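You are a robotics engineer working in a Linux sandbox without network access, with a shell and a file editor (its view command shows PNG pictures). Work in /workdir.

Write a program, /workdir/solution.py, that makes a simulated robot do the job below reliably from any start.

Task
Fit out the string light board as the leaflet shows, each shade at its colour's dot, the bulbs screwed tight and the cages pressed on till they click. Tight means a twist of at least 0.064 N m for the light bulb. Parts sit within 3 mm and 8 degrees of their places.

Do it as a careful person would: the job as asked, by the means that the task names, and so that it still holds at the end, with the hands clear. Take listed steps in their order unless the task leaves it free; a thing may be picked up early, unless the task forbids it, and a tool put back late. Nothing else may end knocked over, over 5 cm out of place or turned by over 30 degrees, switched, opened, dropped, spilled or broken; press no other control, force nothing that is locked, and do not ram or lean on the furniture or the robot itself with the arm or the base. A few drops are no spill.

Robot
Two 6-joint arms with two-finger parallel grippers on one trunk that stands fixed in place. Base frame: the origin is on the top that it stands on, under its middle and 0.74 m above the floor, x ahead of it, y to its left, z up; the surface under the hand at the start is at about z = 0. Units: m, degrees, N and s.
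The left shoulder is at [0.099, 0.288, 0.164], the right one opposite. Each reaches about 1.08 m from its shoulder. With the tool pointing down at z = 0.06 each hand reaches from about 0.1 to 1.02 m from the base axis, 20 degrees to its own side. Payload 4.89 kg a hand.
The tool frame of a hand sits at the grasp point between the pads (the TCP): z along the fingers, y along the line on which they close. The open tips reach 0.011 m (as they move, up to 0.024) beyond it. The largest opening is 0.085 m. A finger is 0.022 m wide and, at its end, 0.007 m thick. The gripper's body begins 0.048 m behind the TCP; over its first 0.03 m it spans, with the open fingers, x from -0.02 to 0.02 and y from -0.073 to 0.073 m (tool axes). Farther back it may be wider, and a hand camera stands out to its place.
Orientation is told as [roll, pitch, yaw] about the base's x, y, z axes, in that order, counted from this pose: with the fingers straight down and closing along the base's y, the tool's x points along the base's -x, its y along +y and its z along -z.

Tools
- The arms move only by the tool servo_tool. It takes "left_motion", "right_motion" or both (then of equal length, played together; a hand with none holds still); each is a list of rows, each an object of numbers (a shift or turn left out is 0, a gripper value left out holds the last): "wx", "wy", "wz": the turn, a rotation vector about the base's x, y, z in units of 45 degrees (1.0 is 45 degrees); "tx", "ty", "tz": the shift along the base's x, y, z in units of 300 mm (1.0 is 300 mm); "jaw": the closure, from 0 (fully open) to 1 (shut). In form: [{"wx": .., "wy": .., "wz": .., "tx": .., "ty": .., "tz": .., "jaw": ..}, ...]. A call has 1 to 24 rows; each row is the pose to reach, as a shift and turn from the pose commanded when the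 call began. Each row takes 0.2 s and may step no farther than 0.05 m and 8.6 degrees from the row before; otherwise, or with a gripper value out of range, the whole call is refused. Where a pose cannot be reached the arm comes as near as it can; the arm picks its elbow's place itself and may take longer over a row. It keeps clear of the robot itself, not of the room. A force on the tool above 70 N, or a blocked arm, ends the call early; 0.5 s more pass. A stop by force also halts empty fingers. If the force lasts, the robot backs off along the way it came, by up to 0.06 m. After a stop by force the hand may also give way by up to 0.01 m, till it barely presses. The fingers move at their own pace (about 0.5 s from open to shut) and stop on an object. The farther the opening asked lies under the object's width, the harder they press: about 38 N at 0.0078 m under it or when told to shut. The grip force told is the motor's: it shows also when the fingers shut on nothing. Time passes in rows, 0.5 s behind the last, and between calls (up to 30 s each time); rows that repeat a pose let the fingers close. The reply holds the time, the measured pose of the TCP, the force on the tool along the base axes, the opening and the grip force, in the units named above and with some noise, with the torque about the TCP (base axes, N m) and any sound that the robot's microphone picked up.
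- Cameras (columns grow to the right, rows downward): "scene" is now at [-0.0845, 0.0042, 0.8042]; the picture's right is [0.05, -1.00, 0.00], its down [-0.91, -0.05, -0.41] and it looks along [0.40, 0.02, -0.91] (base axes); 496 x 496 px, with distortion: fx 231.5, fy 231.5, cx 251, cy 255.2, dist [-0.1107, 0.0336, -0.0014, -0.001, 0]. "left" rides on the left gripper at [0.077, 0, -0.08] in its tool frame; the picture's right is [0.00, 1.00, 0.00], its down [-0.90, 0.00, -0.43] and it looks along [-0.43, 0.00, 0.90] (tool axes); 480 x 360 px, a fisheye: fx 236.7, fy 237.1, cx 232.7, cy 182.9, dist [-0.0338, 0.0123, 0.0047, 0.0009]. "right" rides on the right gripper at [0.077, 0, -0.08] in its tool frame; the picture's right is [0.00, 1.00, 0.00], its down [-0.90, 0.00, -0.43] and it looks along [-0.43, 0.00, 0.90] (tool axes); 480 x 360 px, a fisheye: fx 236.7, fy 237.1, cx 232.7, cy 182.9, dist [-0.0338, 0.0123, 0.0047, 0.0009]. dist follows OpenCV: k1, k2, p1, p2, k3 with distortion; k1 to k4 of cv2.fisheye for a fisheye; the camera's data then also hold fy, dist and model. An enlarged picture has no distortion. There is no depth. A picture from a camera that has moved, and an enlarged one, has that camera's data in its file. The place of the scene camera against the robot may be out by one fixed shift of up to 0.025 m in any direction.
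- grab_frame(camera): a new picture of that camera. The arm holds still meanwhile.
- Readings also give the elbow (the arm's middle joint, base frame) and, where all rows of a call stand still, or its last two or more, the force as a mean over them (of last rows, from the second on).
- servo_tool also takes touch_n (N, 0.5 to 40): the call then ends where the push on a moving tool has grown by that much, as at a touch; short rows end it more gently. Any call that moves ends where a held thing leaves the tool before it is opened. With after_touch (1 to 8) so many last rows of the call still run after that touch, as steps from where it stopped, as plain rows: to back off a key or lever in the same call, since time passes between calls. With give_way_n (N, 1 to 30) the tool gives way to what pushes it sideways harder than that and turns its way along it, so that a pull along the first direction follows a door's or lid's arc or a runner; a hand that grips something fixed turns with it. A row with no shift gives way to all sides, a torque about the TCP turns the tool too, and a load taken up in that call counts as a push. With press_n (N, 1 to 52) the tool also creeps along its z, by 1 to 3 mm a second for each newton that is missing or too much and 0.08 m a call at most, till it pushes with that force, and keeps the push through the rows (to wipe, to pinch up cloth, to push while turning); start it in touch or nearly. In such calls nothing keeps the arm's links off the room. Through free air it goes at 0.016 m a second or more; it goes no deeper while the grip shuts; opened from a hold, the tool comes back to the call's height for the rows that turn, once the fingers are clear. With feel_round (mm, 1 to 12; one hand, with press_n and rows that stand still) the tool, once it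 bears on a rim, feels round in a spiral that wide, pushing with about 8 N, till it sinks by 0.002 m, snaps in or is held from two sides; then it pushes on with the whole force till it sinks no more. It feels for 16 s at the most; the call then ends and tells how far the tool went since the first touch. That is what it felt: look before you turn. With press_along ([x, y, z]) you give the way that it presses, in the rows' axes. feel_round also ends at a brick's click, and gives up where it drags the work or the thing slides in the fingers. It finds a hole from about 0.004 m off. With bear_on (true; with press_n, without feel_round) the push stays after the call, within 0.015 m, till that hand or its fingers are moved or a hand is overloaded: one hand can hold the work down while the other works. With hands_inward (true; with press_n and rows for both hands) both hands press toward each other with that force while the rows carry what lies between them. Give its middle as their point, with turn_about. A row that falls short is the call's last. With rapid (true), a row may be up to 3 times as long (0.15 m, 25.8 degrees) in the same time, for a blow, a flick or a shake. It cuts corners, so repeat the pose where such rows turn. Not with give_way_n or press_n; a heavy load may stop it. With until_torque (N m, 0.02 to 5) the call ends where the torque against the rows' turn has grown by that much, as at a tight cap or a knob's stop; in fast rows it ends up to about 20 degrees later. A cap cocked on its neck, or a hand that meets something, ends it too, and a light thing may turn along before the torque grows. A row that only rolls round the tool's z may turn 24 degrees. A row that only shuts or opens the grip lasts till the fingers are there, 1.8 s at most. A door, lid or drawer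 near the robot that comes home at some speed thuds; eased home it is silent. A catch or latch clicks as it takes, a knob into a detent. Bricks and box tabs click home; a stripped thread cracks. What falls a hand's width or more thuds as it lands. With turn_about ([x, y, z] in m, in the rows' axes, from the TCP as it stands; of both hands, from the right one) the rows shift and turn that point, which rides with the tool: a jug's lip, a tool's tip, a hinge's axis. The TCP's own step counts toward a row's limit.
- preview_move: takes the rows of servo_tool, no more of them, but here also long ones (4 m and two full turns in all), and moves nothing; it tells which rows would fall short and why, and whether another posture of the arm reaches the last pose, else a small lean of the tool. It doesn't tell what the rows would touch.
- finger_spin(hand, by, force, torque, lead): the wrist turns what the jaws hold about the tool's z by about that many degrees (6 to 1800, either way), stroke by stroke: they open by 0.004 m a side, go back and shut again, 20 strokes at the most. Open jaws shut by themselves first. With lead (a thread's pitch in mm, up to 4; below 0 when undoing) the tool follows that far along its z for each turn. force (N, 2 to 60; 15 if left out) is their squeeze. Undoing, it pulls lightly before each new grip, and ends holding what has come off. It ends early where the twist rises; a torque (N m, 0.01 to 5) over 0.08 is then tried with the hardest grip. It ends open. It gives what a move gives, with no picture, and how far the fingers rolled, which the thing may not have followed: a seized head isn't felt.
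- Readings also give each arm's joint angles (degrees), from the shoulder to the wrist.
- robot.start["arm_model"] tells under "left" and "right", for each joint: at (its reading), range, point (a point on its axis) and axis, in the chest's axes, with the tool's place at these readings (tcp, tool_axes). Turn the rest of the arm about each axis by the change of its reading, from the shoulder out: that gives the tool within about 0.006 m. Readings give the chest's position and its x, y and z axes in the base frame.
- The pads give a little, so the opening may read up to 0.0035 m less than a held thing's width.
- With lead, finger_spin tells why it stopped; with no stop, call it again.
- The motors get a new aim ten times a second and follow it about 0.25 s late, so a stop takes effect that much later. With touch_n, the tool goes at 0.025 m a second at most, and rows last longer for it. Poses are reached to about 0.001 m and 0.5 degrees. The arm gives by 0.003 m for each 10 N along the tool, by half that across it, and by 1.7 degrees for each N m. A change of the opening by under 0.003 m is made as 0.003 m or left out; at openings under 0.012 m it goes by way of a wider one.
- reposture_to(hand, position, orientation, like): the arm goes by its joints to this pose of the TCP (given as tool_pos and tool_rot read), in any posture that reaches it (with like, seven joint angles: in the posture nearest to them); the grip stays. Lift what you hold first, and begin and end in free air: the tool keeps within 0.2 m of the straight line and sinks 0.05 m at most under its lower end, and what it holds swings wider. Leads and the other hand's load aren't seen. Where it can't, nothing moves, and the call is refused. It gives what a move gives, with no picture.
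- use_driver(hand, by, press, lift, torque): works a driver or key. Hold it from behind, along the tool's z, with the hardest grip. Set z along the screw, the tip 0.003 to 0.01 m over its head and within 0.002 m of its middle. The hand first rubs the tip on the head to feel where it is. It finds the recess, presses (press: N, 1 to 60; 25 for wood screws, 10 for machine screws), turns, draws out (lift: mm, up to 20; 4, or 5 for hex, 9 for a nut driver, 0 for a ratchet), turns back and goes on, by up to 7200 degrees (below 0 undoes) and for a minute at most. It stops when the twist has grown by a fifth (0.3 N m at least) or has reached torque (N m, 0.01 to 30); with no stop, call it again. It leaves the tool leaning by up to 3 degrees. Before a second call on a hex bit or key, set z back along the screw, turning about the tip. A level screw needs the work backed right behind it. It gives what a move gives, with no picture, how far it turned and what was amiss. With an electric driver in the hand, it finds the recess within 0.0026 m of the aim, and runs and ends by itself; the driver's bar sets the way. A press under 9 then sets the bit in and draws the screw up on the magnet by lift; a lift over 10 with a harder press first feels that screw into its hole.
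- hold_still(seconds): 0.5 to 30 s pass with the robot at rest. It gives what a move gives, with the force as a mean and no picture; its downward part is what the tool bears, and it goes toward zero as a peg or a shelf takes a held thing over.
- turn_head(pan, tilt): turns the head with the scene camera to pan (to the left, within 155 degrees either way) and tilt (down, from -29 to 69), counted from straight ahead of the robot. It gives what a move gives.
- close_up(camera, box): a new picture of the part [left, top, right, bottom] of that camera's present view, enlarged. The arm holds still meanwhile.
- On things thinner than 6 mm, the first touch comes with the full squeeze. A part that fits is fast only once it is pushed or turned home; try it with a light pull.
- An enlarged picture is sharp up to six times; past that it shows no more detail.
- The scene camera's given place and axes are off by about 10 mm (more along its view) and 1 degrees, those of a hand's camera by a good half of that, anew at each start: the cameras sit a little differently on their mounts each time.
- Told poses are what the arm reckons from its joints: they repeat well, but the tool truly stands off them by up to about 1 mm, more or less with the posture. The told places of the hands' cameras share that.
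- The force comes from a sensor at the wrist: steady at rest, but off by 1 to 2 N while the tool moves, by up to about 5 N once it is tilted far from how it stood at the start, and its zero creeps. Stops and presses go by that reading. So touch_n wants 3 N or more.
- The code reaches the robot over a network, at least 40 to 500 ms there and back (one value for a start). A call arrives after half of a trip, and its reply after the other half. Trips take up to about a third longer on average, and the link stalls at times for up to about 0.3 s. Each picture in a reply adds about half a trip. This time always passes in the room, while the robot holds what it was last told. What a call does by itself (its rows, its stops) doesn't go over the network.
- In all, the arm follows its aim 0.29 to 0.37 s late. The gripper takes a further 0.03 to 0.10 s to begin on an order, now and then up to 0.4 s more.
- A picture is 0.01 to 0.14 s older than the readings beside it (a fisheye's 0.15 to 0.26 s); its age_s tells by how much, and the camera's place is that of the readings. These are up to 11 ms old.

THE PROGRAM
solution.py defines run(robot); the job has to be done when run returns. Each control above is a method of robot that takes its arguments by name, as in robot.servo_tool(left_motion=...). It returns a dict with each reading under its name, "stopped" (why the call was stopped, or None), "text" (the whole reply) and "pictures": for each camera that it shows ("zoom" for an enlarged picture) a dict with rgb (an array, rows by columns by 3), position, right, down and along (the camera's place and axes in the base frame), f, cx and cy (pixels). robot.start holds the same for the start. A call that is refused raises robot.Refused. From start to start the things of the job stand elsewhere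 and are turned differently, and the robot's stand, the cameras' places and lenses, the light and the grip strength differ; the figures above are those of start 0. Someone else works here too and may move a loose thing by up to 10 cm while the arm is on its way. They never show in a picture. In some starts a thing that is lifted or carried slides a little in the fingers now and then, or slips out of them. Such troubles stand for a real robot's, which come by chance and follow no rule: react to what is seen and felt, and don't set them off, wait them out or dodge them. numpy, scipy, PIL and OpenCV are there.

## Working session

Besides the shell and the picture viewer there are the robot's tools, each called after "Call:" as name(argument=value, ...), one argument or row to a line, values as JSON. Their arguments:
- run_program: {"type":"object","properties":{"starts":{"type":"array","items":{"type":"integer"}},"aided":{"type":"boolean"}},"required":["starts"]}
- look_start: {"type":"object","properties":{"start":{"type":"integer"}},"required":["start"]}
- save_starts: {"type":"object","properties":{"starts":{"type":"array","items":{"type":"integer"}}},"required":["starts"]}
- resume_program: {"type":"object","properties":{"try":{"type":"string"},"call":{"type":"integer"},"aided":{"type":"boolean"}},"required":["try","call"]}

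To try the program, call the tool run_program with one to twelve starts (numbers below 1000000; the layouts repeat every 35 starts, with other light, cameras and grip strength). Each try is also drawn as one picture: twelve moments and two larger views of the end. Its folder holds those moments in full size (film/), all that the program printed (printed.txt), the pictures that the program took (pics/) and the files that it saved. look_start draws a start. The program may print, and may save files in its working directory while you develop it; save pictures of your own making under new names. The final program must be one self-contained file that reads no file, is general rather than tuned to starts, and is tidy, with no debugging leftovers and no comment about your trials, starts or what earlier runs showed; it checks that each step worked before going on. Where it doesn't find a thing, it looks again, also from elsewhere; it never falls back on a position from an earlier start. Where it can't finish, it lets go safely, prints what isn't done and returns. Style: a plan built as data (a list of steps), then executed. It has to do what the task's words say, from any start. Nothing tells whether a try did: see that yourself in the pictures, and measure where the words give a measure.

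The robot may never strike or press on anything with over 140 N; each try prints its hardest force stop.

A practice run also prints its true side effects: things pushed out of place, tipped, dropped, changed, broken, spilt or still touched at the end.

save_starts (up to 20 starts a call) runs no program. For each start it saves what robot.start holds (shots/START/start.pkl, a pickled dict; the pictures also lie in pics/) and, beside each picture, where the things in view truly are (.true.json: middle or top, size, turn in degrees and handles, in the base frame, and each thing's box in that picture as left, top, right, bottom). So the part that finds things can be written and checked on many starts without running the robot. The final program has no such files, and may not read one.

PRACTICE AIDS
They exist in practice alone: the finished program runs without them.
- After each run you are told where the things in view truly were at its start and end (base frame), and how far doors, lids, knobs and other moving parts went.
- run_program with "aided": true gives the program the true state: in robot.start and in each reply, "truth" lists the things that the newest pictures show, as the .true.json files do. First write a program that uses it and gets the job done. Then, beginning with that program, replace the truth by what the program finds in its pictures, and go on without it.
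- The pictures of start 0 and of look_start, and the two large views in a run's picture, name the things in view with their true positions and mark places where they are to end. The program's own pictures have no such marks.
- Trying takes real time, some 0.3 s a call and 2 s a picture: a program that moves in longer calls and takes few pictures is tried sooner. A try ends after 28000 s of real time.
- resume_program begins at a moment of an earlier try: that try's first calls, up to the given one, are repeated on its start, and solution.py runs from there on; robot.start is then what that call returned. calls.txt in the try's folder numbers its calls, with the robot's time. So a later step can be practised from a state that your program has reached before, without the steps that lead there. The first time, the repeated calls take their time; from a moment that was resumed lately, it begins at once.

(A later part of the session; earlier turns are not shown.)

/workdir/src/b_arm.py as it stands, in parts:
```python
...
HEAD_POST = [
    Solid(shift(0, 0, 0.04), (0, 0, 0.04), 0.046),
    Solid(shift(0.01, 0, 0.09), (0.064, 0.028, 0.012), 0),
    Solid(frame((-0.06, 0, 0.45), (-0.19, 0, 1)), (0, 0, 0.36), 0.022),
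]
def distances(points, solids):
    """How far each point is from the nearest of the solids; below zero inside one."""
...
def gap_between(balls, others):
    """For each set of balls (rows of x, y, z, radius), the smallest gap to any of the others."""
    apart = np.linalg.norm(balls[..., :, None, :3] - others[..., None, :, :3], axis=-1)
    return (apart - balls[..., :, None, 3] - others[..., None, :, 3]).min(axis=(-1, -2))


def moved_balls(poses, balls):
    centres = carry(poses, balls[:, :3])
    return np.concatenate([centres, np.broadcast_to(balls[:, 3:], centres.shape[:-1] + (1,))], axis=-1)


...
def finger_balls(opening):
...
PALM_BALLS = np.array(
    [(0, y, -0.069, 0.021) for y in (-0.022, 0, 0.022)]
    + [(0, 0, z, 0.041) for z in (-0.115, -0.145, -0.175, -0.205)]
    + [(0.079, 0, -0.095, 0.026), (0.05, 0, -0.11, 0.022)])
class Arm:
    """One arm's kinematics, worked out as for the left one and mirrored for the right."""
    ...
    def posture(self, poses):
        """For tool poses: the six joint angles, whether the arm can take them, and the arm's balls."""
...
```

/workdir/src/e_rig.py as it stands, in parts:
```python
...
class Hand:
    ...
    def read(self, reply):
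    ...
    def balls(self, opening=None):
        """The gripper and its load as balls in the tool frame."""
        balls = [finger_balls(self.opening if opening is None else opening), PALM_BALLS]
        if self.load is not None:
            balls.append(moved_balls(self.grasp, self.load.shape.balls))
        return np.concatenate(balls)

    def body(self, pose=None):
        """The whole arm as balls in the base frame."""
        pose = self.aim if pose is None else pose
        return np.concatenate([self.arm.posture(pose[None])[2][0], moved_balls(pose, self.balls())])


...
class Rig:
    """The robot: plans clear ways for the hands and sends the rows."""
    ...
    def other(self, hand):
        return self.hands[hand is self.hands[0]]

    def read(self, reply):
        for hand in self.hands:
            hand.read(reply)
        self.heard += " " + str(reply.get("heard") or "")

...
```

```bash
cd /workdir; cat runs/010_start*/log.txt | sort | uniq -c; cat > dev/lib.py <<'EOF'
import pickle,glob,sys,os
src=''.join(open(f).read() for f in sorted(glob.glob('/workdir/src/*.py')))
exec(compile(src,'sol','exec'))
np.set_printoptions(precision=4,suppress=True,linewidth=170)
def sheet(ims,cols,out='/tmp/m.png',scale=1):
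    h=max(i.shape[0] for i in ims); w=max(i.shape[1] for i in ims); rows=-(-len(ims)//cols)
    W=np.zeros((rows*h,cols*w,3),np.uint8)
    for k,i in enumerate(ims):
        if i.dtype!=np.uint8: i=np.clip(i*255,0,255).astype(np.uint8)
        if i.ndim==2: i=np.dstack([i]*3)
        W[k//cols*h:k//cols*h+i.shape[0],k%cols*w:k%cols*w+i.shape[1]]=i
    if scale!=1: W=cv2.resize(W,None,fx=scale,fy=scale,interpolation=cv2.INTER_AREA if scale<1 else cv2.INTER_CUBIC)
    cv2.imwrite(out,W[...,::-1])
EOF
python3 - <<'EOF'
exec(open('dev/lib.py').read())
import re,collections
class R: 
    start=pickle.load(open('shots/0/start.pkl','rb'))
rig=Rig(R)
out=[]
for s in range(12):
    D=pickle.load(open(f'runs/010_start{s}/data.pkl','rb'))
    for hn,P,oa,text in D['prev']:
        h=rig.hands[hn=='right']; rig.other(h).aim=oa
        _,able,arm=h.arm.posture(P); tool=moved_balls(P,h.balls()); moving=np.concatenate([arm[:,6:],tool],1)
        c=np.array([(distances(moving[..., :3], HEAD_POST) - moving[..., 3]).min(axis=1),gap_between(np.concatenate([arm[:, 3:6], moving], axis=1), rig.other(h).body()),gap_between(np.concatenate([arm[:, -4:], tool], axis=1), arm[:, :Arm.NEAR_BASE]),gap_between(tool[:,-2:], arm[:, Arm.NEAR_BASE:-6])])
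        m=re.search(r'row (\d+): ([^;]*);',text)
        if not m: out.append(('ok',c.min(1),P[-1,:3,3],hn))
        else:
            k=int(m.group(1))-1; out.append((m.group(2),c[:,:k+1].min(1),P[k,:3,3],hn,c[:,:max(k,1)].min(1)))
print(collections.Counter(o[0] for o in out))
print(D['prev'][1][3][:500])
for why in set(o[0] for o in out):
    O=[o for o in out if o[0]==why]
    for j,nm in enumerate(('post','other','own','cam')):
        v=np.sort([o[1][j] for o in O if o[1].argmin()==j])
        if len(v): print(why,nm,len(v),np.percentile(v,[0,10,25,50,75,90,100])*1e3)
for o in out:
    if o[0]!='ok' and o[1].min()>0.012: print(o)
ims=[]
for s in range(3): ims+=[p['rgb'] for p in pickle.load(open(f'runs/010_start{s}/data.pkl','rb'))['scene']]
sheet(ims,4,scale=0.75)
EOF
```

```text
Counter({'ok': 605, 'the arm would meet the other arm': 453, "the arm would meet the robot's body": 105, 'joint 6 at its end (1 is at the shoulder)': 37})
left hand would fall short: row 12, 13, 14, 15, 16 (row 12: the arm would meet the other arm; short by 0.006 m and 0.0 degrees; no clear posture reaches the last pose from here; it does with the tool turned by [-7.0, 13.0, 0.0] degrees about the base axes)
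the arm would meet the other arm post 14 [ 9.5901 12.0062 21.9255 27.5074 34.9223 38.0033 40.7776]
the arm would meet the other arm other 439 [-29.5191 -16.0534  -3.9871   9.1157  20.6871  28.6946  47.3419]
ok post 482 [-27.     -13.6826  -5.4142  10.807   25.6146  33.9157  39.8232]
ok other 106 [ 3.3345 12.3149 17.3558 26.3111 32.7387 36.2781 39.5554]
ok own 17 [14.7121 20.6887 24.2895 33.2343 35.2449 36.9779 37.9279]
the arm would meet the robot's body post 91 [-27.     -20.1429 -17.254  -14.3779  -6.9486  -0.9583  10.1037]
the arm would meet the robot's body other 6 [12.9107 14.9648 17.2606 18.7269 21.8215 23.2069 23.8078]
the arm would meet the robot's body own 8 [ 4.3614  5.9481  8.8382 20.6179 28.5195 29.0506 29.0872]
joint 6 at its end (1 is at the shoulder) post 19 [-10.7468   7.5478  46.6345  74.7065  89.7563  92.9769 100.1426]
joint 6 at its end (1 is at the shoulder) other 13 [22.5436 33.7036 39.5142 55.6354 68.8533 73.685  76.7192]
joint 6 at its end (1 is at the shoulder) cam 5 [101.9815 101.9954 102.0163 102.1068 102.5417 102.5766 102.5999]
('joint 6 at its end (1 is at the shoulder)', array([0.0679, 0.2016, 0.2008, 0.0999]), array([0.1003, 0.0887, 0.2127]), 'left', array([0.1253, 0.2231, 0.2008, 0.0999]))
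('the arm would meet the other arm', array([0.1291, 0.0268, 0.2776, 0.1141]), array([ 0.2389, -0.2434,  0.1136]), 'left', array([0.1322, 0.0268, 0.2776, 0.1141]))
('the arm would meet the other arm', array([0.1147, 0.0207, 0.2796, 0.1352]), array([ 0.2301, -0.1856,  0.2   ]), 'left', array([0.1419, 0.0627, 0.2796, 0.1352]))
('the arm would meet the other arm', array([0.1576, 0.0159, 0.2758, 0.1544]), array([ 0.249 , -0.2824,  0.2126]), 'left', array([0.1864, 0.0484, 0.2758, 0.1544]))
('the arm would meet the other arm', array([0.1154, 0.0154, 0.2789, 0.1538]), array([ 0.2781, -0.384 ,  0.1579]), 'left', array([0.117 , 0.0256, 0.2789, 0.1538]))
('the arm would meet the other arm', array([0.0516, 0.013 , 0.2819, 0.1424]), array([ 0.2994, -0.4184,  0.0693]), 'left', array([0.0516, 0.0155, 0.2819, 0.1424]))
('joint 6 at its end (1 is at the shoulder)', array([0.1665, 0.0689, 0.2736, 0.1025]), array([ 0.2215, -0.1255,  0.2129]), 'left', array([0.1797, 0.1293, 0.2736, 0.1025]))
('the arm would meet the other arm', array([0.1019, 0.0215, 0.2801, 0.1464]), array([ 0.3209, -0.266 ,  0.2132]), 'left', array([0.1354, 0.0742, 0.2801, 0.1464]))
('joint 6 at its end (1 is at the shoulder)', array([0.1138, 0.2537, 0.2591, 0.1025]), array([ 0.1589, -0.0239,  0.2131]), 'left', array([0.1446, 0.2782, 0.2591, 0.1025]))
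('the arm would meet the other arm', array([0.1026, 0.0158, 0.2752, 0.1472]), array([ 0.1325, -0.298 ,  0.2   ]), 'left', array([0.1453, 0.0578, 0.2752, 0.1472]))
('the arm would meet the other arm', array([0.0978, 0.0122, 0.274 , 0.1023]), array([ 0.0578, -0.308 ,  0.2   ]), 'left', array([0.1236, 0.0596, 0.274 , 0.1046]))
('the arm would meet the other arm', array([0.0278, 0.0279, 0.271 , 0.1413]), array([0.0591, 0.0881, 0.2   ]), 'right', array([0.0437, 0.0727, 0.271 , 0.1413]))
('the arm would meet the other arm', array([0.0737, 0.0141, 0.2728, 0.1339]), array([0.102, 0.1  , 0.2  ]), 'right', array([0.0885, 0.0619, 0.2728, 0.1339]))
('the arm would meet the other arm', array([0.0465, 0.0377, 0.2658, 0.1017]), array([0.083 , 0.1127, 0.2   ]), 'right', array([0.0649, 0.0773, 0.2658, 0.1017]))
('the arm would meet the other arm', array([0.0888, 0.0135, 0.2787, 0.1471]), array([0.2681, 0.3237, 0.1579]), 'right', array([0.0904, 0.0135, 0.2787, 0.1471]))
('the arm would meet the other arm', array([0.062 , 0.0139, 0.2806, 0.1416]), array([0.284 , 0.3948, 0.1357]), 'right', array([0.0622, 0.0231, 0.2806, 0.1416]))
('the arm would meet the other arm', array([0.1447, 0.0164, 0.2775, 0.1225]), array([0.2391, 0.2658, 0.2129]), 'right', array([0.1759, 0.0579, 0.2775, 0.1225]))
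('the arm would meet the other arm', array([0.0357, 0.0233, 0.2812, 0.1474]), array([0.2636, 0.4301, 0.1357]), 'right', array([0.0357, 0.0242, 0.2812, 0.1474]))
('the arm would meet the other arm', array([0.0773, 0.0154, 0.2784, 0.1297]), array([0.3179, 0.3847, 0.0914]), 'right', array([0.0789, 0.0175, 0.2784, 0.1297]))
('joint 6 at its end (1 is at the shoulder)', array([0.1574, 0.0398, 0.2737, 0.0935]), array([0.2669, 0.217 , 0.2   ]), 'right', array([0.1763, 0.0825, 0.2737, 0.0935]))
("the arm would meet the robot's body", array([0.0855, 0.2831, 0.029 , 0.0912]), array([ 0.2075, -0.4284,  0.1579]), 'right', array([0.0855, 0.2831, 0.0296, 0.0912]))
('the arm would meet the other arm', array([0.0929, 0.0142, 0.2822, 0.1334]), array([0.3167, 0.3421, 0.2134]), 'right', array([0.1242, 0.0638, 0.2822, 0.1345]))
('the arm would meet the other arm', array([0.077 , 0.0182, 0.2754, 0.1036]), array([0.1391, 0.3003, 0.0914]), 'right', array([0.0828, 0.0182, 0.2754, 0.1036]))
('joint 6 at its end (1 is at the shoulder)', array([0.1326, 0.033 , 0.2756, 0.0999]), array([0.2592, 0.2772, 0.2128]), 'right', array([0.1695, 0.1022, 0.2756, 0.0999]))
('the arm would meet the other arm', array([0.0836, 0.0283, 0.2749, 0.1109]), array([0.1009, 0.3069, 0.1357]), 'right', array([0.0888, 0.0319, 0.2749, 0.1109]))
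('the arm would meet the other arm', array([0.046 , 0.0262, 0.2797, 0.0775]), array([ 0.2797, -0.3582,  0.2   ]), 'left', array([0.0856, 0.0352, 0.2797, 0.0775]))
('the arm would meet the other arm', array([0.1546, 0.0398, 0.2748, 0.1037]), array([ 0.2204, -0.1987,  0.1579]), 'left', array([0.1598, 0.0398, 0.2748, 0.1037]))
('the arm would meet the other arm', array([0.0569, 0.042 , 0.266 , 0.081 ]), array([ 0.148 , -0.0947,  0.2138]), 'left', array([0.0878, 0.0856, 0.266 , 0.081 ]))
('the arm would meet the other arm', array([0.0959, 0.0277, 0.2791, 0.1065]), array([ 0.2877, -0.3208,  0.2   ]), 'left', array([0.1283, 0.0443, 0.2791, 0.1102]))
('the arm would meet the other arm', array([0.1526, 0.0184, 0.2751, 0.1514]), array([ 0.2322, -0.2002,  0.1579]), 'left', array([0.1576, 0.0229, 0.2751, 0.1514]))
('the arm would meet the other arm', array([0.1025, 0.0257, 0.2794, 0.1122]), array([ 0.2465, -0.1859,  0.2   ]), 'left', array([0.133 , 0.0655, 0.2794, 0.1177]))
('the arm would meet the other arm', array([0.0573, 0.0411, 0.2665, 0.1063]), array([ 0.0966, -0.1116,  0.2   ]), 'left', array([0.0797, 0.0828, 0.2665, 0.1101]))
('the arm would meet the other arm', array([0.0538, 0.0208, 0.2813, 0.1023]), array([ 0.2787, -0.408 ,  0.1357]), 'left', array([0.0538, 0.0264, 0.2813, 0.1023]))
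('the arm would meet the other arm', array([0.1076, 0.0145, 0.2762, 0.1362]), array([ 0.2907, -0.3135,  0.2   ]), 'left', array([0.1406, 0.0666, 0.2762, 0.1377]))
('the arm would meet the other arm', array([0.0702, 0.015 , 0.2741, 0.1465]), array([ 0.0885, -0.3049,  0.2   ]), 'left', array([0.126 , 0.0491, 0.2741, 0.1465]))
('the arm would meet the other arm', array([0.091 , 0.0361, 0.2707, 0.107 ]), array([0.1305, 0.1274, 0.2127]), 'right', array([0.1142, 0.0856, 0.2707, 0.1111]))
('the arm would meet the other arm', array([0.0855, 0.0206, 0.2793, 0.1306]), array([0.2888, 0.3378, 0.1357]), 'right', array([0.0867, 0.0262, 0.2793, 0.1306]))
('the arm would meet the other arm', array([0.1005, 0.0425, 0.2712, 0.1071]), array([0.1422, 0.1271, 0.2129]), 'right', array([0.1228, 0.0923, 0.2712, 0.1113]))
('the arm would meet the other arm', array([0.0272, 0.036 , 0.2644, 0.1087]), array([0.0588, 0.1134, 0.2   ]), 'right', array([0.057 , 0.0694, 0.2644, 0.1125]))
('the arm would meet the other arm', array([0.1221, 0.0435, 0.2723, 0.0774]), array([0.2039, 0.1039, 0.2133]), 'right', array([0.1371, 0.0907, 0.2723, 0.0806]))
('joint 6 at its end (1 is at the shoulder)', array([0.0912, 0.1241, 0.2427, 0.1042]), array([0.16  , 0.0459, 0.2131]), 'right', array([0.1259, 0.1609, 0.2427, 0.1042]))
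('the arm would meet the other arm', array([0.0933, 0.0289, 0.2713, 0.1224]), array([0.1301, 0.1356, 0.2137]), 'right', array([0.1142, 0.0787, 0.2713, 0.1253]))
('the arm would meet the other arm', array([0.1228, 0.0172, 0.275 , 0.1404]), array([0.2911, 0.2619, 0.1579]), 'right', array([0.1273, 0.0172, 0.275 , 0.1404]))
('the arm would meet the other arm', array([0.0739, 0.0134, 0.2601, 0.1271]), array([0.2598, 0.2833, 0.18  ]), 'right', array([0.0739, 0.0134, 0.2601, 0.1271]))
('the arm would meet the other arm', array([0.1201, 0.024 , 0.2813, 0.1474]), array([0.2386, 0.3067, 0.2   ]), 'right', array([0.144 , 0.0761, 0.2813, 0.1474]))
('the arm would meet the other arm', array([0.0603, 0.0212, 0.2697, 0.1172]), array([ 0.0866, -0.0717,  0.2   ]), 'left', array([0.0706, 0.0641, 0.2697, 0.1193]))
('the arm would meet the other arm', array([0.0917, 0.0235, 0.2735, 0.1356]), array([ 0.1209, -0.1075,  0.2   ]), 'left', array([0.1041, 0.0715, 0.2735, 0.1356]))
('the arm would meet the other arm', array([0.1141, 0.0456, 0.2775, 0.1021]), array([ 0.2705, -0.2584,  0.1136]), 'left', array([0.1175, 0.0493, 0.2775, 0.1021]))
('the arm would meet the other arm', array([0.0895, 0.0375, 0.2707, 0.1203]), array([ 0.1294, -0.1249,  0.2127]), 'left', array([0.1133, 0.0867, 0.2707, 0.1241]))
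('joint 6 at its end (1 is at the shoulder)', array([0.082 , 0.1272, 0.2547, 0.103 ]), array([ 0.1121, -0.0221,  0.2131]), 'left', array([0.1181, 0.1609, 0.2547, 0.103 ]))
('the arm would meet the other arm', array([0.0601, 0.0206, 0.2687, 0.1484]), array([ 0.093 , -0.1328,  0.2   ]), 'left', array([0.0839, 0.0635, 0.2687, 0.1484]))
('the arm would meet the other arm', array([0.0546, 0.0269, 0.2816, 0.1504]), array([ 0.2865, -0.4094,  0.1136]), 'left', array([0.0546, 0.0272, 0.2816, 0.1504]))
('the arm would meet the other arm', array([0.1166, 0.016 , 0.2727, 0.1422]), array([ 0.1288, -0.3013,  0.2   ]), 'left', array([0.1166, 0.0775, 0.2727, 0.143 ]))
('the arm would meet the other arm', array([0.0764, 0.0371, 0.2693, 0.1465]), array([0.1517, 0.0801, 0.2129]), 'right', array([0.1033, 0.0854, 0.2693, 0.1465]))
('the arm would meet the other arm', array([0.0741, 0.0262, 0.2807, 0.0853]), array([0.2826, 0.2444, 0.2   ]), 'right', array([0.1053, 0.0565, 0.2807, 0.0958]))
('the arm would meet the other arm', array([0.1071, 0.0235, 0.2797, 0.1551]), array([0.2582, 0.3901, 0.2131]), 'right', array([0.1387, 0.0339, 0.2797, 0.1551]))
('the arm would meet the other arm', array([0.0533, 0.0222, 0.2812, 0.1022]), array([0.2749, 0.4077, 0.1357]), 'right', array([0.0533, 0.0277, 0.2812, 0.1022]))
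('the arm would meet the other arm', array([0.0662, 0.0462, 0.2682, 0.1214]), array([0.1059, 0.1053, 0.2127]), 'right', array([0.097 , 0.092 , 0.2682, 0.1248]))
('the arm would meet the other arm', array([0.1319, 0.0284, 0.2762, 0.1536]), array([0.2907, 0.2989, 0.2   ]), 'right', array([0.1596, 0.0584, 0.2762, 0.1536]))
('the arm would meet the other arm', array([0.0929, 0.0236, 0.268 , 0.1272]), array([0.1638, 0.1908, 0.2   ]), 'right', array([0.1118, 0.0524, 0.268 , 0.1305]))
('the arm would meet the other arm', array([0.1116, 0.0255, 0.2789, 0.1174]), array([0.2342, 0.3091, 0.18  ]), 'right', array([0.1132, 0.0255, 0.2789, 0.1174]))
('joint 6 at its end (1 is at the shoulder)', array([0.1264, 0.0366, 0.2771, 0.1044]), array([0.1205, 0.2312, 0.2135]), 'right', array([0.1611, 0.085 , 0.2771, 0.1044]))
('the arm would meet the other arm', array([0.1511, 0.021 , 0.2759, 0.1519]), array([ 0.2424, -0.245 ,  0.0914]), 'left', array([0.1548, 0.0258, 0.2759, 0.1519]))
('the arm would meet the other arm', array([0.147 , 0.0246, 0.279 , 0.1203]), array([ 0.2346, -0.249 ,  0.2253]), 'left', array([0.182 , 0.0719, 0.279 , 0.1203]))
('the arm would meet the other arm', array([0.1623, 0.0176, 0.2774, 0.155 ]), array([ 0.2401, -0.2676,  0.2253]), 'left', array([0.1959, 0.0475, 0.2774, 0.155 ]))
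('joint 6 at its end (1 is at the shoulder)', array([0.0974, 0.1334, 0.2199, 0.1036]), array([ 0.2039, -0.0516,  0.2131]), 'left', array([0.1311, 0.1751, 0.2224, 0.1036]))
('the arm would meet the other arm', array([0.0902, 0.0181, 0.2701, 0.0519]), array([ 0.2116, -0.0837,  0.2125]), 'left', array([0.1083, 0.0696, 0.2701, 0.0577]))
('joint 6 at its end (1 is at the shoulder)', array([0.1474, 0.0651, 0.2789, 0.1032]), array([ 0.2649, -0.187 ,  0.2129]), 'left', array([0.1752, 0.124 , 0.2789, 0.1032]))
('the arm would meet the other arm', array([0.1131, 0.0144, 0.2783, 0.1464]), array([ 0.1883, -0.2853,  0.2   ]), 'left', array([0.1451, 0.0667, 0.2783, 0.1464]))
('the arm would meet the other arm', array([0.0267, 0.0488, 0.261 , 0.1437]), array([0.1118, 0.1196, 0.2137]), 'right', array([0.052 , 0.0816, 0.261 , 0.1437]))
('the arm would meet the other arm', array([0.0944, 0.0148, 0.2832, 0.1433]), array([0.2419, 0.3098, 0.2   ]), 'right', array([0.123 , 0.0334, 0.2832, 0.1433]))
('the arm would meet the other arm', array([0.0372, 0.0318, 0.2809, 0.1272]), array([0.3084, 0.4923, 0.0693]), 'right', array([0.0372, 0.0394, 0.2809, 0.1272]))
('the arm would meet the other arm', array([0.0786, 0.016 , 0.2783, 0.1298]), array([0.3186, 0.381 , 0.0914]), 'right', array([0.0803, 0.0181, 0.2783, 0.1298]))
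('the arm would meet the other arm', array([0.0351, 0.0409, 0.2645, 0.1019]), array([0.0699, 0.1081, 0.2   ]), 'right', array([0.0676, 0.0771, 0.2645, 0.1019]))
('joint 6 at its end (1 is at the shoulder)', array([0.1678, 0.0711, 0.2728, 0.0996]), array([0.3038, 0.2296, 0.2131]), 'right', array([0.1766, 0.1122, 0.2728, 0.0996]))
('the arm would meet the other arm', array([0.0313, 0.0285, 0.2636, 0.1377]), array([0.1002, 0.1603, 0.2126]), 'right', array([0.0616, 0.0634, 0.2636, 0.1398]))
('the arm would meet the other arm', array([0.1538, 0.0137, 0.275 , 0.1341]), array([0.2615, 0.2469, 0.2125]), 'right', array([0.1858, 0.0545, 0.275 , 0.1362]))
('the arm would meet the other arm', array([0.043 , 0.0164, 0.2658, 0.0552]), array([0.1736, 0.1055, 0.2127]), 'right', array([0.0688, 0.0582, 0.2658, 0.0574]))
('the arm would meet the other arm', array([0.1001, 0.0185, 0.2799, 0.1017]), array([0.2741, 0.3097, 0.213 ]), 'right', array([0.1347, 0.0445, 0.2799, 0.1035]))
('the arm would meet the other arm', array([0.0916, 0.0232, 0.2822, 0.1017]), array([0.3133, 0.3432, 0.2134]), 'right', array([0.1235, 0.0665, 0.2822, 0.1017]))
('the arm would meet the other arm', array([0.0766, 0.0143, 0.2825, 0.1233]), array([0.3066, 0.3273, 0.2   ]), 'right', array([0.1093, 0.0606, 0.2825, 0.1272]))
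('the arm would meet the other arm', array([0.1106, 0.0229, 0.2762, 0.1029]), array([0.1464, 0.2891, 0.2126]), 'right', array([0.1565, 0.0687, 0.2762, 0.1061]))
('the arm would meet the other arm', array([0.1155, 0.0343, 0.2788, 0.1203]), array([0.2712, 0.28  , 0.2128]), 'right', array([0.1507, 0.0914, 0.2788, 0.1242]))
< truncated lines 98-170 >
... 0.0133, 0.2749, 0.1144]), array([0.1661, 0.1778, 0.2   ]), 'right', array([0.1527, 0.0827, 0.2749, 0.1144]))
('the arm would meet the other arm', array([0.1043, 0.0316, 0.2711, 0.1134]), array([0.1445, 0.141 , 0.2   ]), 'right', array([0.1204, 0.078 , 0.2711, 0.1172]))
('the arm would meet the other arm', array([0.0704, 0.0286, 0.27  , 0.1487]), array([0.1274, 0.0754, 0.2125]), 'right', array([0.096 , 0.0755, 0.27  , 0.1487]))
('the arm would meet the other arm', array([0.053 , 0.0163, 0.2812, 0.1017]), array([0.2742, 0.408 , 0.1357]), 'right', array([0.053 , 0.0222, 0.2812, 0.1017]))
('the arm would meet the other arm', array([0.1314, 0.0178, 0.2777, 0.1498]), array([0.2658, 0.274 , 0.1357]), 'right', array([0.1341, 0.0221, 0.2777, 0.1498]))
('the arm would meet the other arm', array([0.0633, 0.0423, 0.2684, 0.1473]), array([0.1018, 0.1083, 0.2125]), 'right', array([0.081 , 0.0874, 0.2684, 0.1473]))
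('the arm would meet the other arm', array([0.0895, 0.0207, 0.2794, 0.1488]), array([0.2936, 0.3335, 0.1579]), 'right', array([0.0905, 0.0313, 0.2794, 0.1488]))
('the arm would meet the other arm', array([0.0944, 0.0144, 0.2809, 0.1426]), array([ 0.2551, -0.3085,  0.2   ]), 'left', array([0.1246, 0.0412, 0.2809, 0.1426]))
('the arm would meet the other arm', array([0.1699, 0.0164, 0.274 , 0.1215]), array([ 0.2085, -0.2375,  0.2   ]), 'left', array([0.1818, 0.0523, 0.274 , 0.1227]))
('the arm would meet the other arm', array([0.0346, 0.0303, 0.2805, 0.125 ]), array([ 0.2839, -0.4969,  0.0914]), 'left', array([0.0346, 0.0371, 0.2805, 0.125 ]))
('the arm would meet the other arm', array([0.0592, 0.019 , 0.2794, 0.1311]), array([ 0.3194, -0.4313,  0.0914]), 'left', array([0.0608, 0.0211, 0.2794, 0.1311]))
('joint 6 at its end (1 is at the shoulder)', array([0.0757, 0.1238, 0.2544, 0.1029]), array([ 0.1036, -0.024 ,  0.2129]), 'left', array([0.1122, 0.1563, 0.2544, 0.1029]))
('the arm would meet the other arm', array([0.1228, 0.0245, 0.2804, 0.1483]), array([ 0.2238, -0.3003,  0.18  ]), 'left', array([0.1238, 0.0245, 0.2804, 0.1483]))
('the arm would meet the other arm', array([0.0844, 0.0144, 0.2737, 0.1451]), array([ 0.1264, -0.2992,  0.18  ]), 'left', array([0.088 , 0.0251, 0.2737, 0.1451]))
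("the arm would meet the robot's body", array([0.041 , 0.3541, 0.0291, 0.0971]), array([0.1869, 0.4942, 0.2   ]), 'left', array([0.041 , 0.3541, 0.0299, 0.1087]))
('the arm would meet the other arm', array([0.0976, 0.0189, 0.2812, 0.1506]), array([ 0.3269, -0.398 ,  0.1357]), 'left', array([0.0982, 0.0189, 0.2812, 0.1506]))
('the arm would meet the other arm', array([0.1452, 0.0379, 0.2753, 0.1018]), array([0.2303, 0.2133, 0.1579]), 'right', array([0.1499, 0.0405, 0.2753, 0.1018]))
('the arm would meet the other arm', array([0.1037, 0.0231, 0.2805, 0.1401]), array([0.2702, 0.2721, 0.2   ]), 'right', array([0.1329, 0.0538, 0.2805, 0.1401]))
('the arm would meet the other arm', array([0.0674, 0.0194, 0.2799, 0.0804]), array([0.2795, 0.338 , 0.2134]), 'right', array([0.1119, 0.0449, 0.2799, 0.0804]))
('the arm would meet the other arm', array([0.0605, 0.0264, 0.2685, 0.0585]), array([0.1613, 0.0471, 0.2125]), 'right', array([0.0857, 0.07  , 0.2685, 0.0662]))
('the arm would meet the other arm', array([0.013 , 0.0404, 0.2639, 0.1411]), array([0.0584, 0.1086, 0.2   ]), 'right', array([0.0299, 0.0732, 0.2639, 0.1411]))
('the arm would meet the other arm', array([0.0598, 0.0213, 0.2802, 0.1173]), array([0.2689, 0.3907, 0.1357]), 'right', array([0.0602, 0.0269, 0.2802, 0.1173]))
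('the arm would meet the other arm', array([0.0956, 0.0129, 0.2791, 0.102 ]), array([0.286 , 0.3208, 0.2   ]), 'right', array([0.1282, 0.065 , 0.2791, 0.102 ]))
("the arm would meet the robot's body", array([0.0782, 0.017 , 0.273 , 0.1437]), array([0.0656, 0.2561, 0.025 ]), 'right', array([0.088 , 0.017 , 0.273 , 0.1437]))
('the arm would meet the other arm', array([0.1231, 0.0253, 0.2814, 0.1456]), array([ 0.2536, -0.2783,  0.1579]), 'left', array([0.124 , 0.0259, 0.2814, 0.1456]))
('the arm would meet the other arm', array([0.085 , 0.0248, 0.2795, 0.0874]), array([ 0.2852, -0.2761,  0.2   ]), 'left', array([0.1206, 0.0539, 0.2795, 0.0924]))
('the arm would meet the other arm', array([0.1151, 0.0209, 0.28  , 0.1385]), array([ 0.2591, -0.2421,  0.2126]), 'left', array([0.1482, 0.0575, 0.28  , 0.1385]))
('the arm would meet the other arm', array([0.0754, 0.0315, 0.2801, 0.1526]), array([ 0.2808, -0.363 ,  0.2   ]), 'left', array([0.11  , 0.034 , 0.2801, 0.1526]))
('the arm would meet the other arm', array([0.1346, 0.0128, 0.2736, 0.1169]), array([ 0.136 , -0.1692,  0.2   ]), 'left', array([0.1346, 0.08  , 0.2736, 0.1169]))
('the arm would meet the other arm', array([0.0996, 0.0247, 0.2836, 0.1464]), array([ 0.232 , -0.3275,  0.2134]), 'left', array([0.1288, 0.032 , 0.2836, 0.1464]))
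('the arm would meet the other arm', array([0.1654, 0.0137, 0.2759, 0.1096]), array([ 0.184 , -0.1711,  0.2   ]), 'left', array([0.1654, 0.0702, 0.2759, 0.1096]))
('the arm would meet the other arm', array([0.1735, 0.015 , 0.2719, 0.1563]), array([ 0.2497, -0.2535,  0.2   ]), 'left', array([0.1868, 0.0683, 0.2719, 0.1563]))
('the arm would meet the other arm', array([0.1292, 0.0123, 0.2731, 0.1477]), array([ 0.1643, -0.1591,  0.2125]), 'left', array([0.1416, 0.0582, 0.2731, 0.1477]))
('the arm would meet the other arm', array([0.0927, 0.0154, 0.2821, 0.1376]), array([ 0.3163, -0.3423,  0.2125]), 'left', array([0.124 , 0.0631, 0.2821, 0.1382]))
('the arm would meet the other arm', array([0.1015, 0.023 , 0.2795, 0.1415]), array([ 0.2353, -0.2734,  0.2   ]), 'left', array([0.1333, 0.0749, 0.2795, 0.1415]))
('the arm would meet the other arm', array([0.1205, 0.0151, 0.2724, 0.1556]), array([ 0.0918, -0.3316,  0.18  ]), 'left', array([0.1205, 0.02  , 0.2724, 0.1556]))
('the arm would meet the other arm', array([0.0813, 0.0384, 0.2692, 0.1019]), array([0.123 , 0.1227, 0.2   ]), 'right', array([0.0978, 0.0806, 0.2692, 0.1019]))
('the arm would meet the other arm', array([0.1476, 0.0276, 0.2735, 0.1451]), array([0.2307, 0.1464, 0.2139]), 'right', array([0.1558, 0.0759, 0.2735, 0.1451]))
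('the arm would meet the other arm', array([0.0802, 0.0254, 0.2698, 0.1489]), array([0.1183, 0.1323, 0.2   ]), 'right', array([0.1022, 0.059 , 0.2698, 0.1489]))
('the arm would meet the other arm', array([0.0214, 0.0501, 0.2607, 0.1439]), array([0.1089, 0.1076, 0.2127]), 'right', array([0.0487, 0.0858, 0.2607, 0.1439]))
('the arm would meet the other arm', array([0.1429, 0.0126, 0.276 , 0.1138]), array([0.2489, 0.2289, 0.2   ]), 'right', array([0.1725, 0.0555, 0.276 , 0.1177]))
("the arm would meet the robot's body", array([0.0326, 0.3413, 0.0241, 0.1453]), array([ 0.2675, -0.4563,  0.2139]), 'right', array([0.0326, 0.3413, 0.0339, 0.1453]))
('the arm would meet the other arm', array([0.1119, 0.0214, 0.2767, 0.1444]), array([0.2261, 0.2775, 0.18  ]), 'right', array([0.1146, 0.0214, 0.2767, 0.1444]))
('the arm would meet the other arm', array([0.1158, 0.0319, 0.2791, 0.1007]), array([0.2676, 0.2246, 0.2132]), 'right', array([0.1495, 0.0862, 0.2791, 0.1056]))
('the arm would meet the other arm', array([0.0544, 0.0291, 0.2806, 0.1255]), array([ 0.3086, -0.4624,  0.0693]), 'left', array([0.0556, 0.0368, 0.2806, 0.1255]))
('joint 6 at its end (1 is at the shoulder)', array([0.0733, 0.1995, 0.2214, 0.1017]), array([0.1121, 0.0503, 0.2   ]), 'left', array([0.123 , 0.217 , 0.2214, 0.1017]))
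('the arm would meet the other arm', array([0.0729, 0.0192, 0.2808, 0.1497]), array([ 0.263 , -0.36  ,  0.2128]), 'left', array([0.1142, 0.0344, 0.2808, 0.1497]))
('the arm would meet the other arm', array([0.0923, 0.0327, 0.269 , 0.0572]), array([ 0.2342, -0.0985,  0.214 ]), 'left', array([0.1127, 0.0828, 0.269 , 0.0586]))
('the arm would meet the other arm', array([0.1403, 0.0221, 0.2752, 0.1558]), array([ 0.2829, -0.3208,  0.2   ]), 'left', array([0.1686, 0.0557, 0.2752, 0.1558]))
('the arm would meet the other arm', array([0.0334, 0.0264, 0.2706, 0.1366]), array([ 0.0695, -0.0766,  0.2   ]), 'left', array([0.0561, 0.0675, 0.2706, 0.1366]))
('the arm would meet the other arm', array([0.0723, 0.0251, 0.2699, 0.1497]), array([ 0.107 , -0.1283,  0.2133]), 'left', array([0.0953, 0.0622, 0.2699, 0.1497]))
('the arm would meet the other arm', array([0.136 , 0.0142, 0.2765, 0.1446]), array([ 0.2756, -0.2281,  0.1579]), 'left', array([0.1394, 0.0161, 0.2765, 0.1446]))
("the arm would meet the robot's body", array([0.1921, 0.4518, 0.0283, 0.1446]), array([0.1748, 0.2254, 0.1579]), 'left', array([0.1993, 0.4518, 0.0289, 0.1446]))
("the arm would meet the robot's body", array([0.062 , 0.0226, 0.274 , 0.1304]), array([ 0.0928, -0.2853,  0.025 ]), 'left', array([0.0702, 0.0226, 0.274 , 0.1304]))
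('the arm would meet the other arm', array([0.0804, 0.015 , 0.2819, 0.1206]), array([ 0.2886, -0.4193,  0.2   ]), 'left', array([0.1107, 0.0523, 0.2819, 0.1206]))
('the arm would meet the other arm', array([0.1249, 0.0236, 0.2763, 0.1536]), array([0.2959, 0.3061, 0.18  ]), 'right', array([0.1276, 0.0307, 0.2763, 0.1536]))
('the arm would meet the other arm', array([0.095 , 0.029 , 0.2812, 0.1547]), array([0.2515, 0.4171, 0.2133]), 'right', array([0.1273, 0.029 , 0.2812, 0.1547]))
('the arm would meet the other arm', array([0.0681, 0.018 , 0.2797, 0.0769]), array([0.2997, 0.3145, 0.1357]), 'right', array([0.0691, 0.0229, 0.2797, 0.0769]))
('joint 6 at its end (1 is at the shoulder)', array([0.09  , 0.138 , 0.237 , 0.1028]), array([0.154 , 0.0286, 0.2135]), 'right', array([0.123 , 0.1701, 0.2371, 0.1028]))
('the arm would meet the other arm', array([0.0769, 0.0178, 0.2702, 0.1417]), array([0.1167, 0.1423, 0.2   ]), 'right', array([0.0821, 0.0641, 0.2702, 0.1417]))
('the arm would meet the other arm', array([0.0755, 0.0307, 0.2699, 0.1418]), array([0.1248, 0.1317, 0.2   ]), 'right', array([0.0827, 0.0694, 0.2699, 0.1418]))
('the arm would meet the other arm', array([0.1455, 0.0222, 0.2785, 0.148 ]), array([0.2343, 0.2363, 0.1136]), 'right', array([0.1477, 0.0228, 0.2785, 0.148 ]))
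('the arm would meet the other arm', array([0.0581, 0.0132, 0.2781, 0.1373]), array([0.2917, 0.4062, 0.18  ]), 'right', array([0.0589, 0.0168, 0.2781, 0.1373]))
('the arm would meet the other arm', array([0.1587, 0.0358, 0.2745, 0.102 ]), array([0.2105, 0.1937, 0.1579]), 'right', array([0.1643, 0.038 , 0.2745, 0.102 ]))
('joint 6 at its end (1 is at the shoulder)', array([0.0827, 0.1436, 0.2504, 0.1026]), array([0.1114, 0.005 , 0.2131]), 'right', array([0.1229, 0.1739, 0.2504, 0.1026]))
('joint 6 at its end (1 is at the shoulder)', array([0.1164, 0.2326, 0.2149, 0.1021]), array([ 0.1523, -0.0783,  0.2127]), 'right', array([0.1596, 0.2505, 0.2149, 0.1021]))
("the arm would meet the robot's body", array([0.0681, 0.0195, 0.2756, 0.1356]), array([0.159 , 0.2855, 0.025 ]), 'right', array([0.0744, 0.0195, 0.2756, 0.1356]))
('the arm would meet the other arm', array([0.1077, 0.0164, 0.28  , 0.1483]), array([ 0.2745, -0.328 ,  0.1136]), 'left', array([0.109 , 0.0275, 0.28  , 0.1483]))
('the arm would meet the other arm', array([0.031 , 0.0335, 0.2627, 0.0568]), array([ 0.168 , -0.0947,  0.2129]), 'left', array([0.0638, 0.0708, 0.2627, 0.0583]))
('the arm would meet the other arm', array([0.0966, 0.0323, 0.2709, 0.1475]), array([ 0.1584, -0.0771,  0.2   ]), 'left', array([0.1128, 0.0734, 0.2709, 0.1475]))
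('the arm would meet the other arm', array([0.0762, 0.0473, 0.27  , 0.0922]), array([ 0.1403, -0.06  ,  0.2131]), 'left', array([0.1003, 0.0956, 0.27  , 0.0979]))
('the arm would meet the other arm', array([0.1196, 0.0239, 0.2784, 0.1235]), array([ 0.28  , -0.3226,  0.2128]), 'left', array([0.1526, 0.0467, 0.2784, 0.1266]))
('joint 6 at its end (1 is at the shoulder)', array([0.0808, 0.0556, 0.2689, 0.1024]), array([ 0.1244, -0.101 ,  0.213 ]), 'left', array([0.1109, 0.1038, 0.2689, 0.1024]))
('the arm would meet the other arm', array([0.1086, 0.0167, 0.2739, 0.0802]), array([ 0.2502, -0.1753,  0.025 ]), 'left', array([0.1161, 0.0167, 0.2739, 0.0802]))
('the arm would meet the other arm', array([0.1289, 0.0174, 0.2773, 0.1464]), array([ 0.3026, -0.2323,  0.1136]), 'left', array([0.132 , 0.0243, 0.2773, 0.1464]))
('joint 6 at its end (1 is at the shoulder)', array([0.1324, 0.1631, 0.2552, 0.102 ]), array([ 0.1827, -0.0009,  0.2127]), 'left', array([0.1631, 0.1982, 0.2552, 0.102 ]))
('the arm would meet the other arm', array([0.109 , 0.0222, 0.2781, 0.152 ]), array([ 0.2813, -0.2921,  0.2   ]), 'left', array([0.1398, 0.052 , 0.2781, 0.152 ]))
('joint 6 at its end (1 is at the shoulder)', array([0.0747, 0.2411, 0.2557, 0.1026]), array([ 0.1049, -0.0288,  0.2129]), 'left', array([0.1114, 0.266 , 0.2557, 0.1026]))
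('the arm would meet the other arm', array([0.0892, 0.0312, 0.2746, 0.1034]), array([ 0.0927, -0.2993,  0.1357]), 'left', array([0.0947, 0.0361, 0.2746, 0.1034]))
('the arm would meet the other arm', array([0.0809, 0.0388, 0.2699, 0.1061]), array([0.1208, 0.119 , 0.2127]), 'right', array([0.1034, 0.0873, 0.2699, 0.1102]))
('the arm would meet the other arm', array([0.0706, 0.018 , 0.2705, 0.1364]), array([0.1078, 0.1365, 0.2132]), 'right', array([0.0818, 0.0657, 0.2705, 0.137 ]))
('the arm would meet the other arm', array([0.1379, 0.0255, 0.276 , 0.1029]), array([0.2443, 0.2324, 0.18  ]), 'right', array([0.1411, 0.0255, 0.276 , 0.1029]))
('the arm would meet the other arm', array([0.1099, 0.0225, 0.2726, 0.1426]), array([0.156 , 0.1427, 0.2127]), 'right', array([0.1133, 0.069 , 0.2726, 0.1426]))
('the arm would meet the other arm', array([0.0882, 0.0214, 0.2744, 0.1361]), array([0.267, 0.265, 0.2  ]), 'right', array([0.1187, 0.0528, 0.2831, 0.1363]))
('the arm would meet the other arm', array([0.0943, 0.0391, 0.2709, 0.147 ]), array([0.1349, 0.1263, 0.2127]), 'right', array([0.1173, 0.0858, 0.2709, 0.147 ]))
('the arm would meet the other arm', array([0.0952, 0.0197, 0.2826, 0.1456]), array([0.2416, 0.3479, 0.18  ]), 'right', array([0.0952, 0.0251, 0.2826, 0.1456]))
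('the arm would meet the other arm', array([0.1217, 0.0327, 0.2801, 0.1155]), array([0.2371, 0.2813, 0.2135]), 'right', array([0.1537, 0.0737, 0.2801, 0.1155]))
('the arm would meet the other arm', array([0.0709, 0.0195, 0.2805, 0.1018]), array([0.2876, 0.3771, 0.1579]), 'right', array([0.0712, 0.0302, 0.2805, 0.1018]))
('the arm would meet the other arm', array([0.0686, 0.0243, 0.2681, 0.1435]), array([0.1596, 0.1405, 0.2129]), 'right', array([0.0949, 0.0709, 0.2681, 0.1435]))
('joint 6 at its end (1 is at the shoulder)', array([0.0895, 0.1554, 0.2477, 0.1026]), array([ 0.1182, -0.0057,  0.2133]), 'right', array([0.1253, 0.181 , 0.2477, 0.1026]))
('the arm would meet the other arm', array([0.1003, 0.0155, 0.2788, 0.1021]), array([0.2773, 0.3087, 0.2   ]), 'right', array([0.1312, 0.0663, 0.2788, 0.1021]))
('joint 6 at its end (1 is at the shoulder)', array([0.1371, 0.0557, 0.2762, 0.1005]), array([0.2901, 0.2669, 0.2133]), 'right', array([0.1691, 0.119 , 0.2762, 0.1005]))
```

View /tmp/m.png

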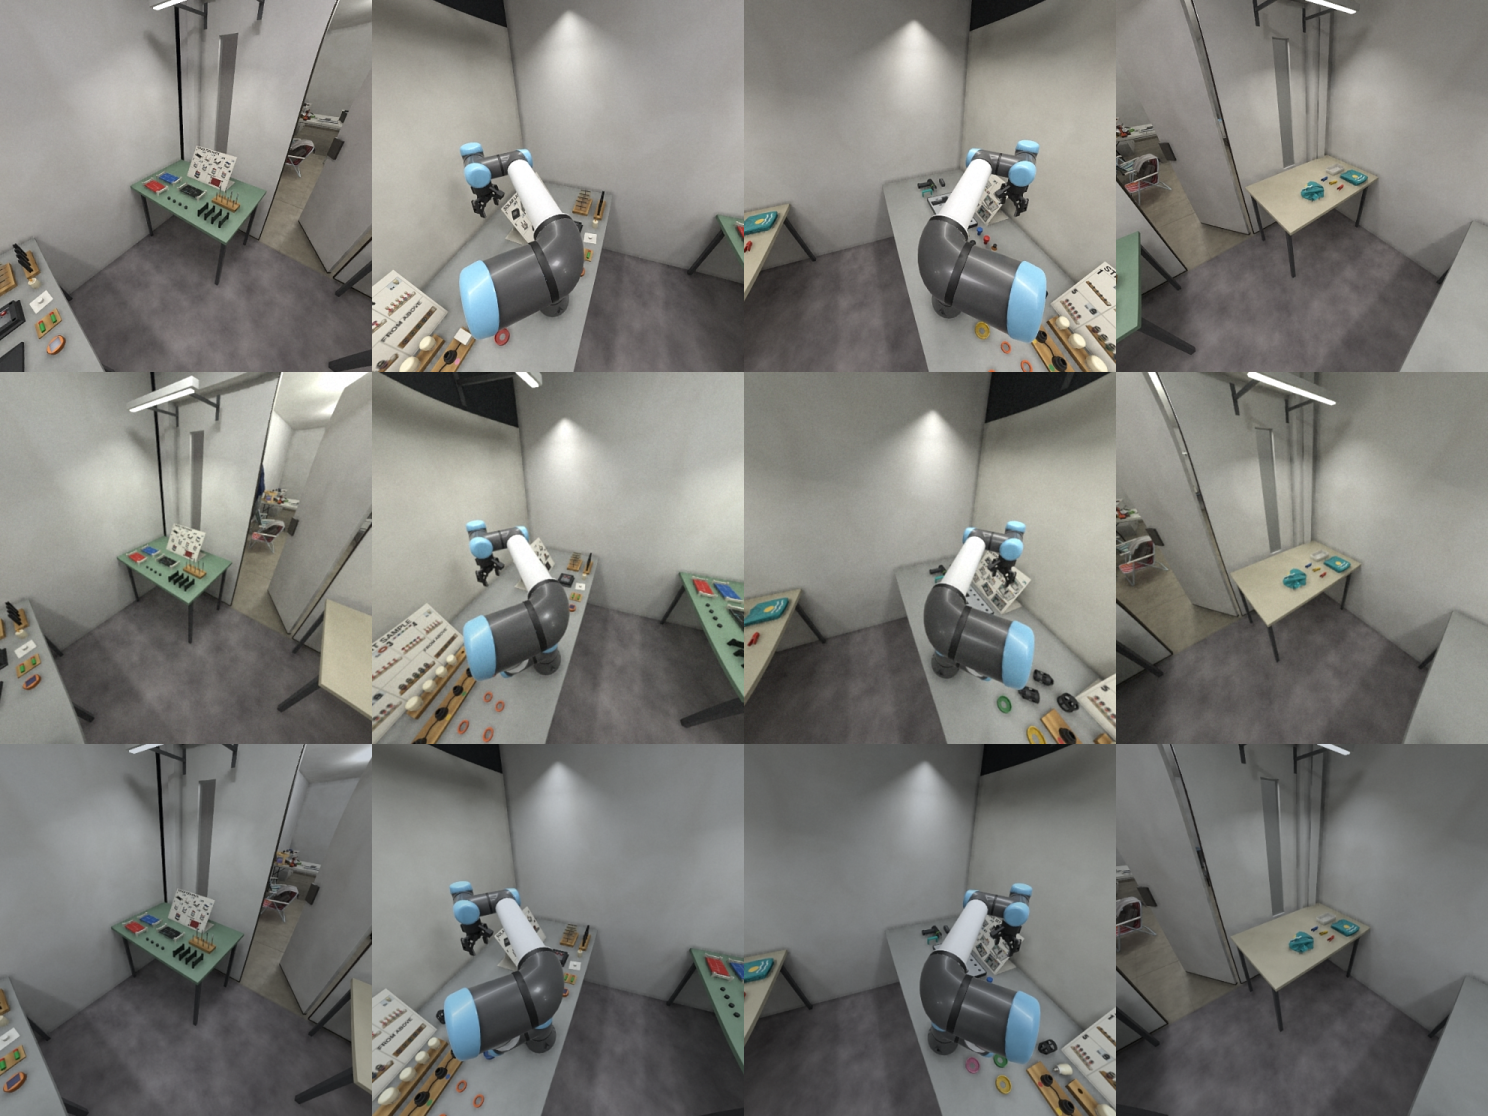

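```bash
cd /workdir; cat > dev/selfcol.py <<'EOF'
exec(open('dev/lib.py').read())
import re,collections
class R: 
    start=pickle.load(open('shots/0/start.pkl','rb'))
rig=Rig(R)
names=['foot']*3+['sh']*3+['up']*10+['elb']*3+['fore']*10+['w1']*3+['w2']*3+['fing']*len(finger_balls(0))+['palm']*3+['w3']*(len(PALM_BALLS)-5)+['cam']*2
F=collections.defaultdict(list); K=collections.defaultdict(list)
for s in range(12):
    D=pickle.load(open(f'runs/010_start{s}/data.pkl','rb'))
    for hn,P,oa,text in D['prev']:
        h=rig.hands[hn=='right']; rig.other(h).aim=oa
        m=re.search(r'row (\d+): ([^;]*); short by ([\d.]+)',text)
        k=int(m.group(1))-1 if m else len(P)
        def near(p):
            b=h.body(p); o=rig.other(h).body()
            G=np.linalg.norm(b[:,None,:3]-o[None,:,:3],axis=-1)-b[:,None,3]-o[None,:,3]; i,j=np.unravel_index(G.argmin(),G.shape)
            pd=distances(b[:,:3],HEAD_POST)-b[:,3]
            O=np.linalg.norm(b[31:,None,:3]-b[None,:16,:3],axis=-1)-b[31:,None,3]-b[None,:16,3]; a,c=np.unravel_index(O.argmin(),O.shape)
            return [(G.min(),names[i]+'-o.'+names[j]),(pd.min(),names[pd.argmin()]+'-post'),(O.min(),names[a+31]+'-own.'+names[c])]
        for p in P[8:k]:
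            for g,n in near(p): K[n].append(g)
        if m and 'meet' in m.group(2) and k>=8:
            N=near(P[k]); g,n=N[0] if 'other' in m.group(2) else min(N,key=lambda a:a[0]+(0.025 if 'post' in a[1] else 0)); F[n].append(g)
for n in sorted(F): print(n,len(F[n]),'fail max',np.round(np.sort(F[n])[-3:]*1e3),'ok min',np.round(np.sort(K[n])[:3]*1e3))
EOF
python3 dev/selfcol.py
```

```text
cam-o.foot 6 fail max [-4. -4. -1.] ok min [-5. -0.  1.]
cam-o.sh 15 fail max [17. 19. 21.] ok min [14. 14. 15.]
cam-o.up 38 fail max [18. 19. 22.] ok min [-8. -8. -4.]
cam-own.sh 3 fail max [ 4.  7. 10.] ok min [13. 15. 15.]
cam-post 7 fail max [-15. -14. -12.] ok min [-25. -22. -20.]
fing-o.foot 17 fail max [21. 24. 28.] ok min [-1.  5.  8.]
fing-o.sh 25 fail max [31. 36. 38.] ok min [19. 19. 20.]
fing-o.up 10 fail max [31. 32. 37.] ok min [31. 31. 32.]
fing-own.sh 3 fail max [17. 28. 29.] ok min [18. 29. 30.]
fing-post 66 fail max [-3.  3.  4.] ok min [-27. -27. -27.]
palm-post 3 fail max [-7. -6. -4.] ok min [-23. -19. -14.]
w1-o.up 9 fail max [29. 30. 32.] ok min [ 6. 10. 11.]
w1-post 6 fail max [4. 7. 9.] ok min [-11.  -8.  -8.]
w2-o.foot 1 fail max [2.] ok min [29. 32. 44.]
w2-o.up 5 fail max [13. 19. 27.] ok min [-0.  6. 10.]
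w2-post 2 fail max [-21. -14.] ok min [-17. -17. -13.]
w3-o.foot 5 fail max [21. 23. 34.] ok min [ 7.  7. 14.]
w3-o.sh 1 fail max [46.] ok min [57. 59. 60.]
w3-o.up 2 fail max [41. 42.] ok min [38. 40. 48.]
```

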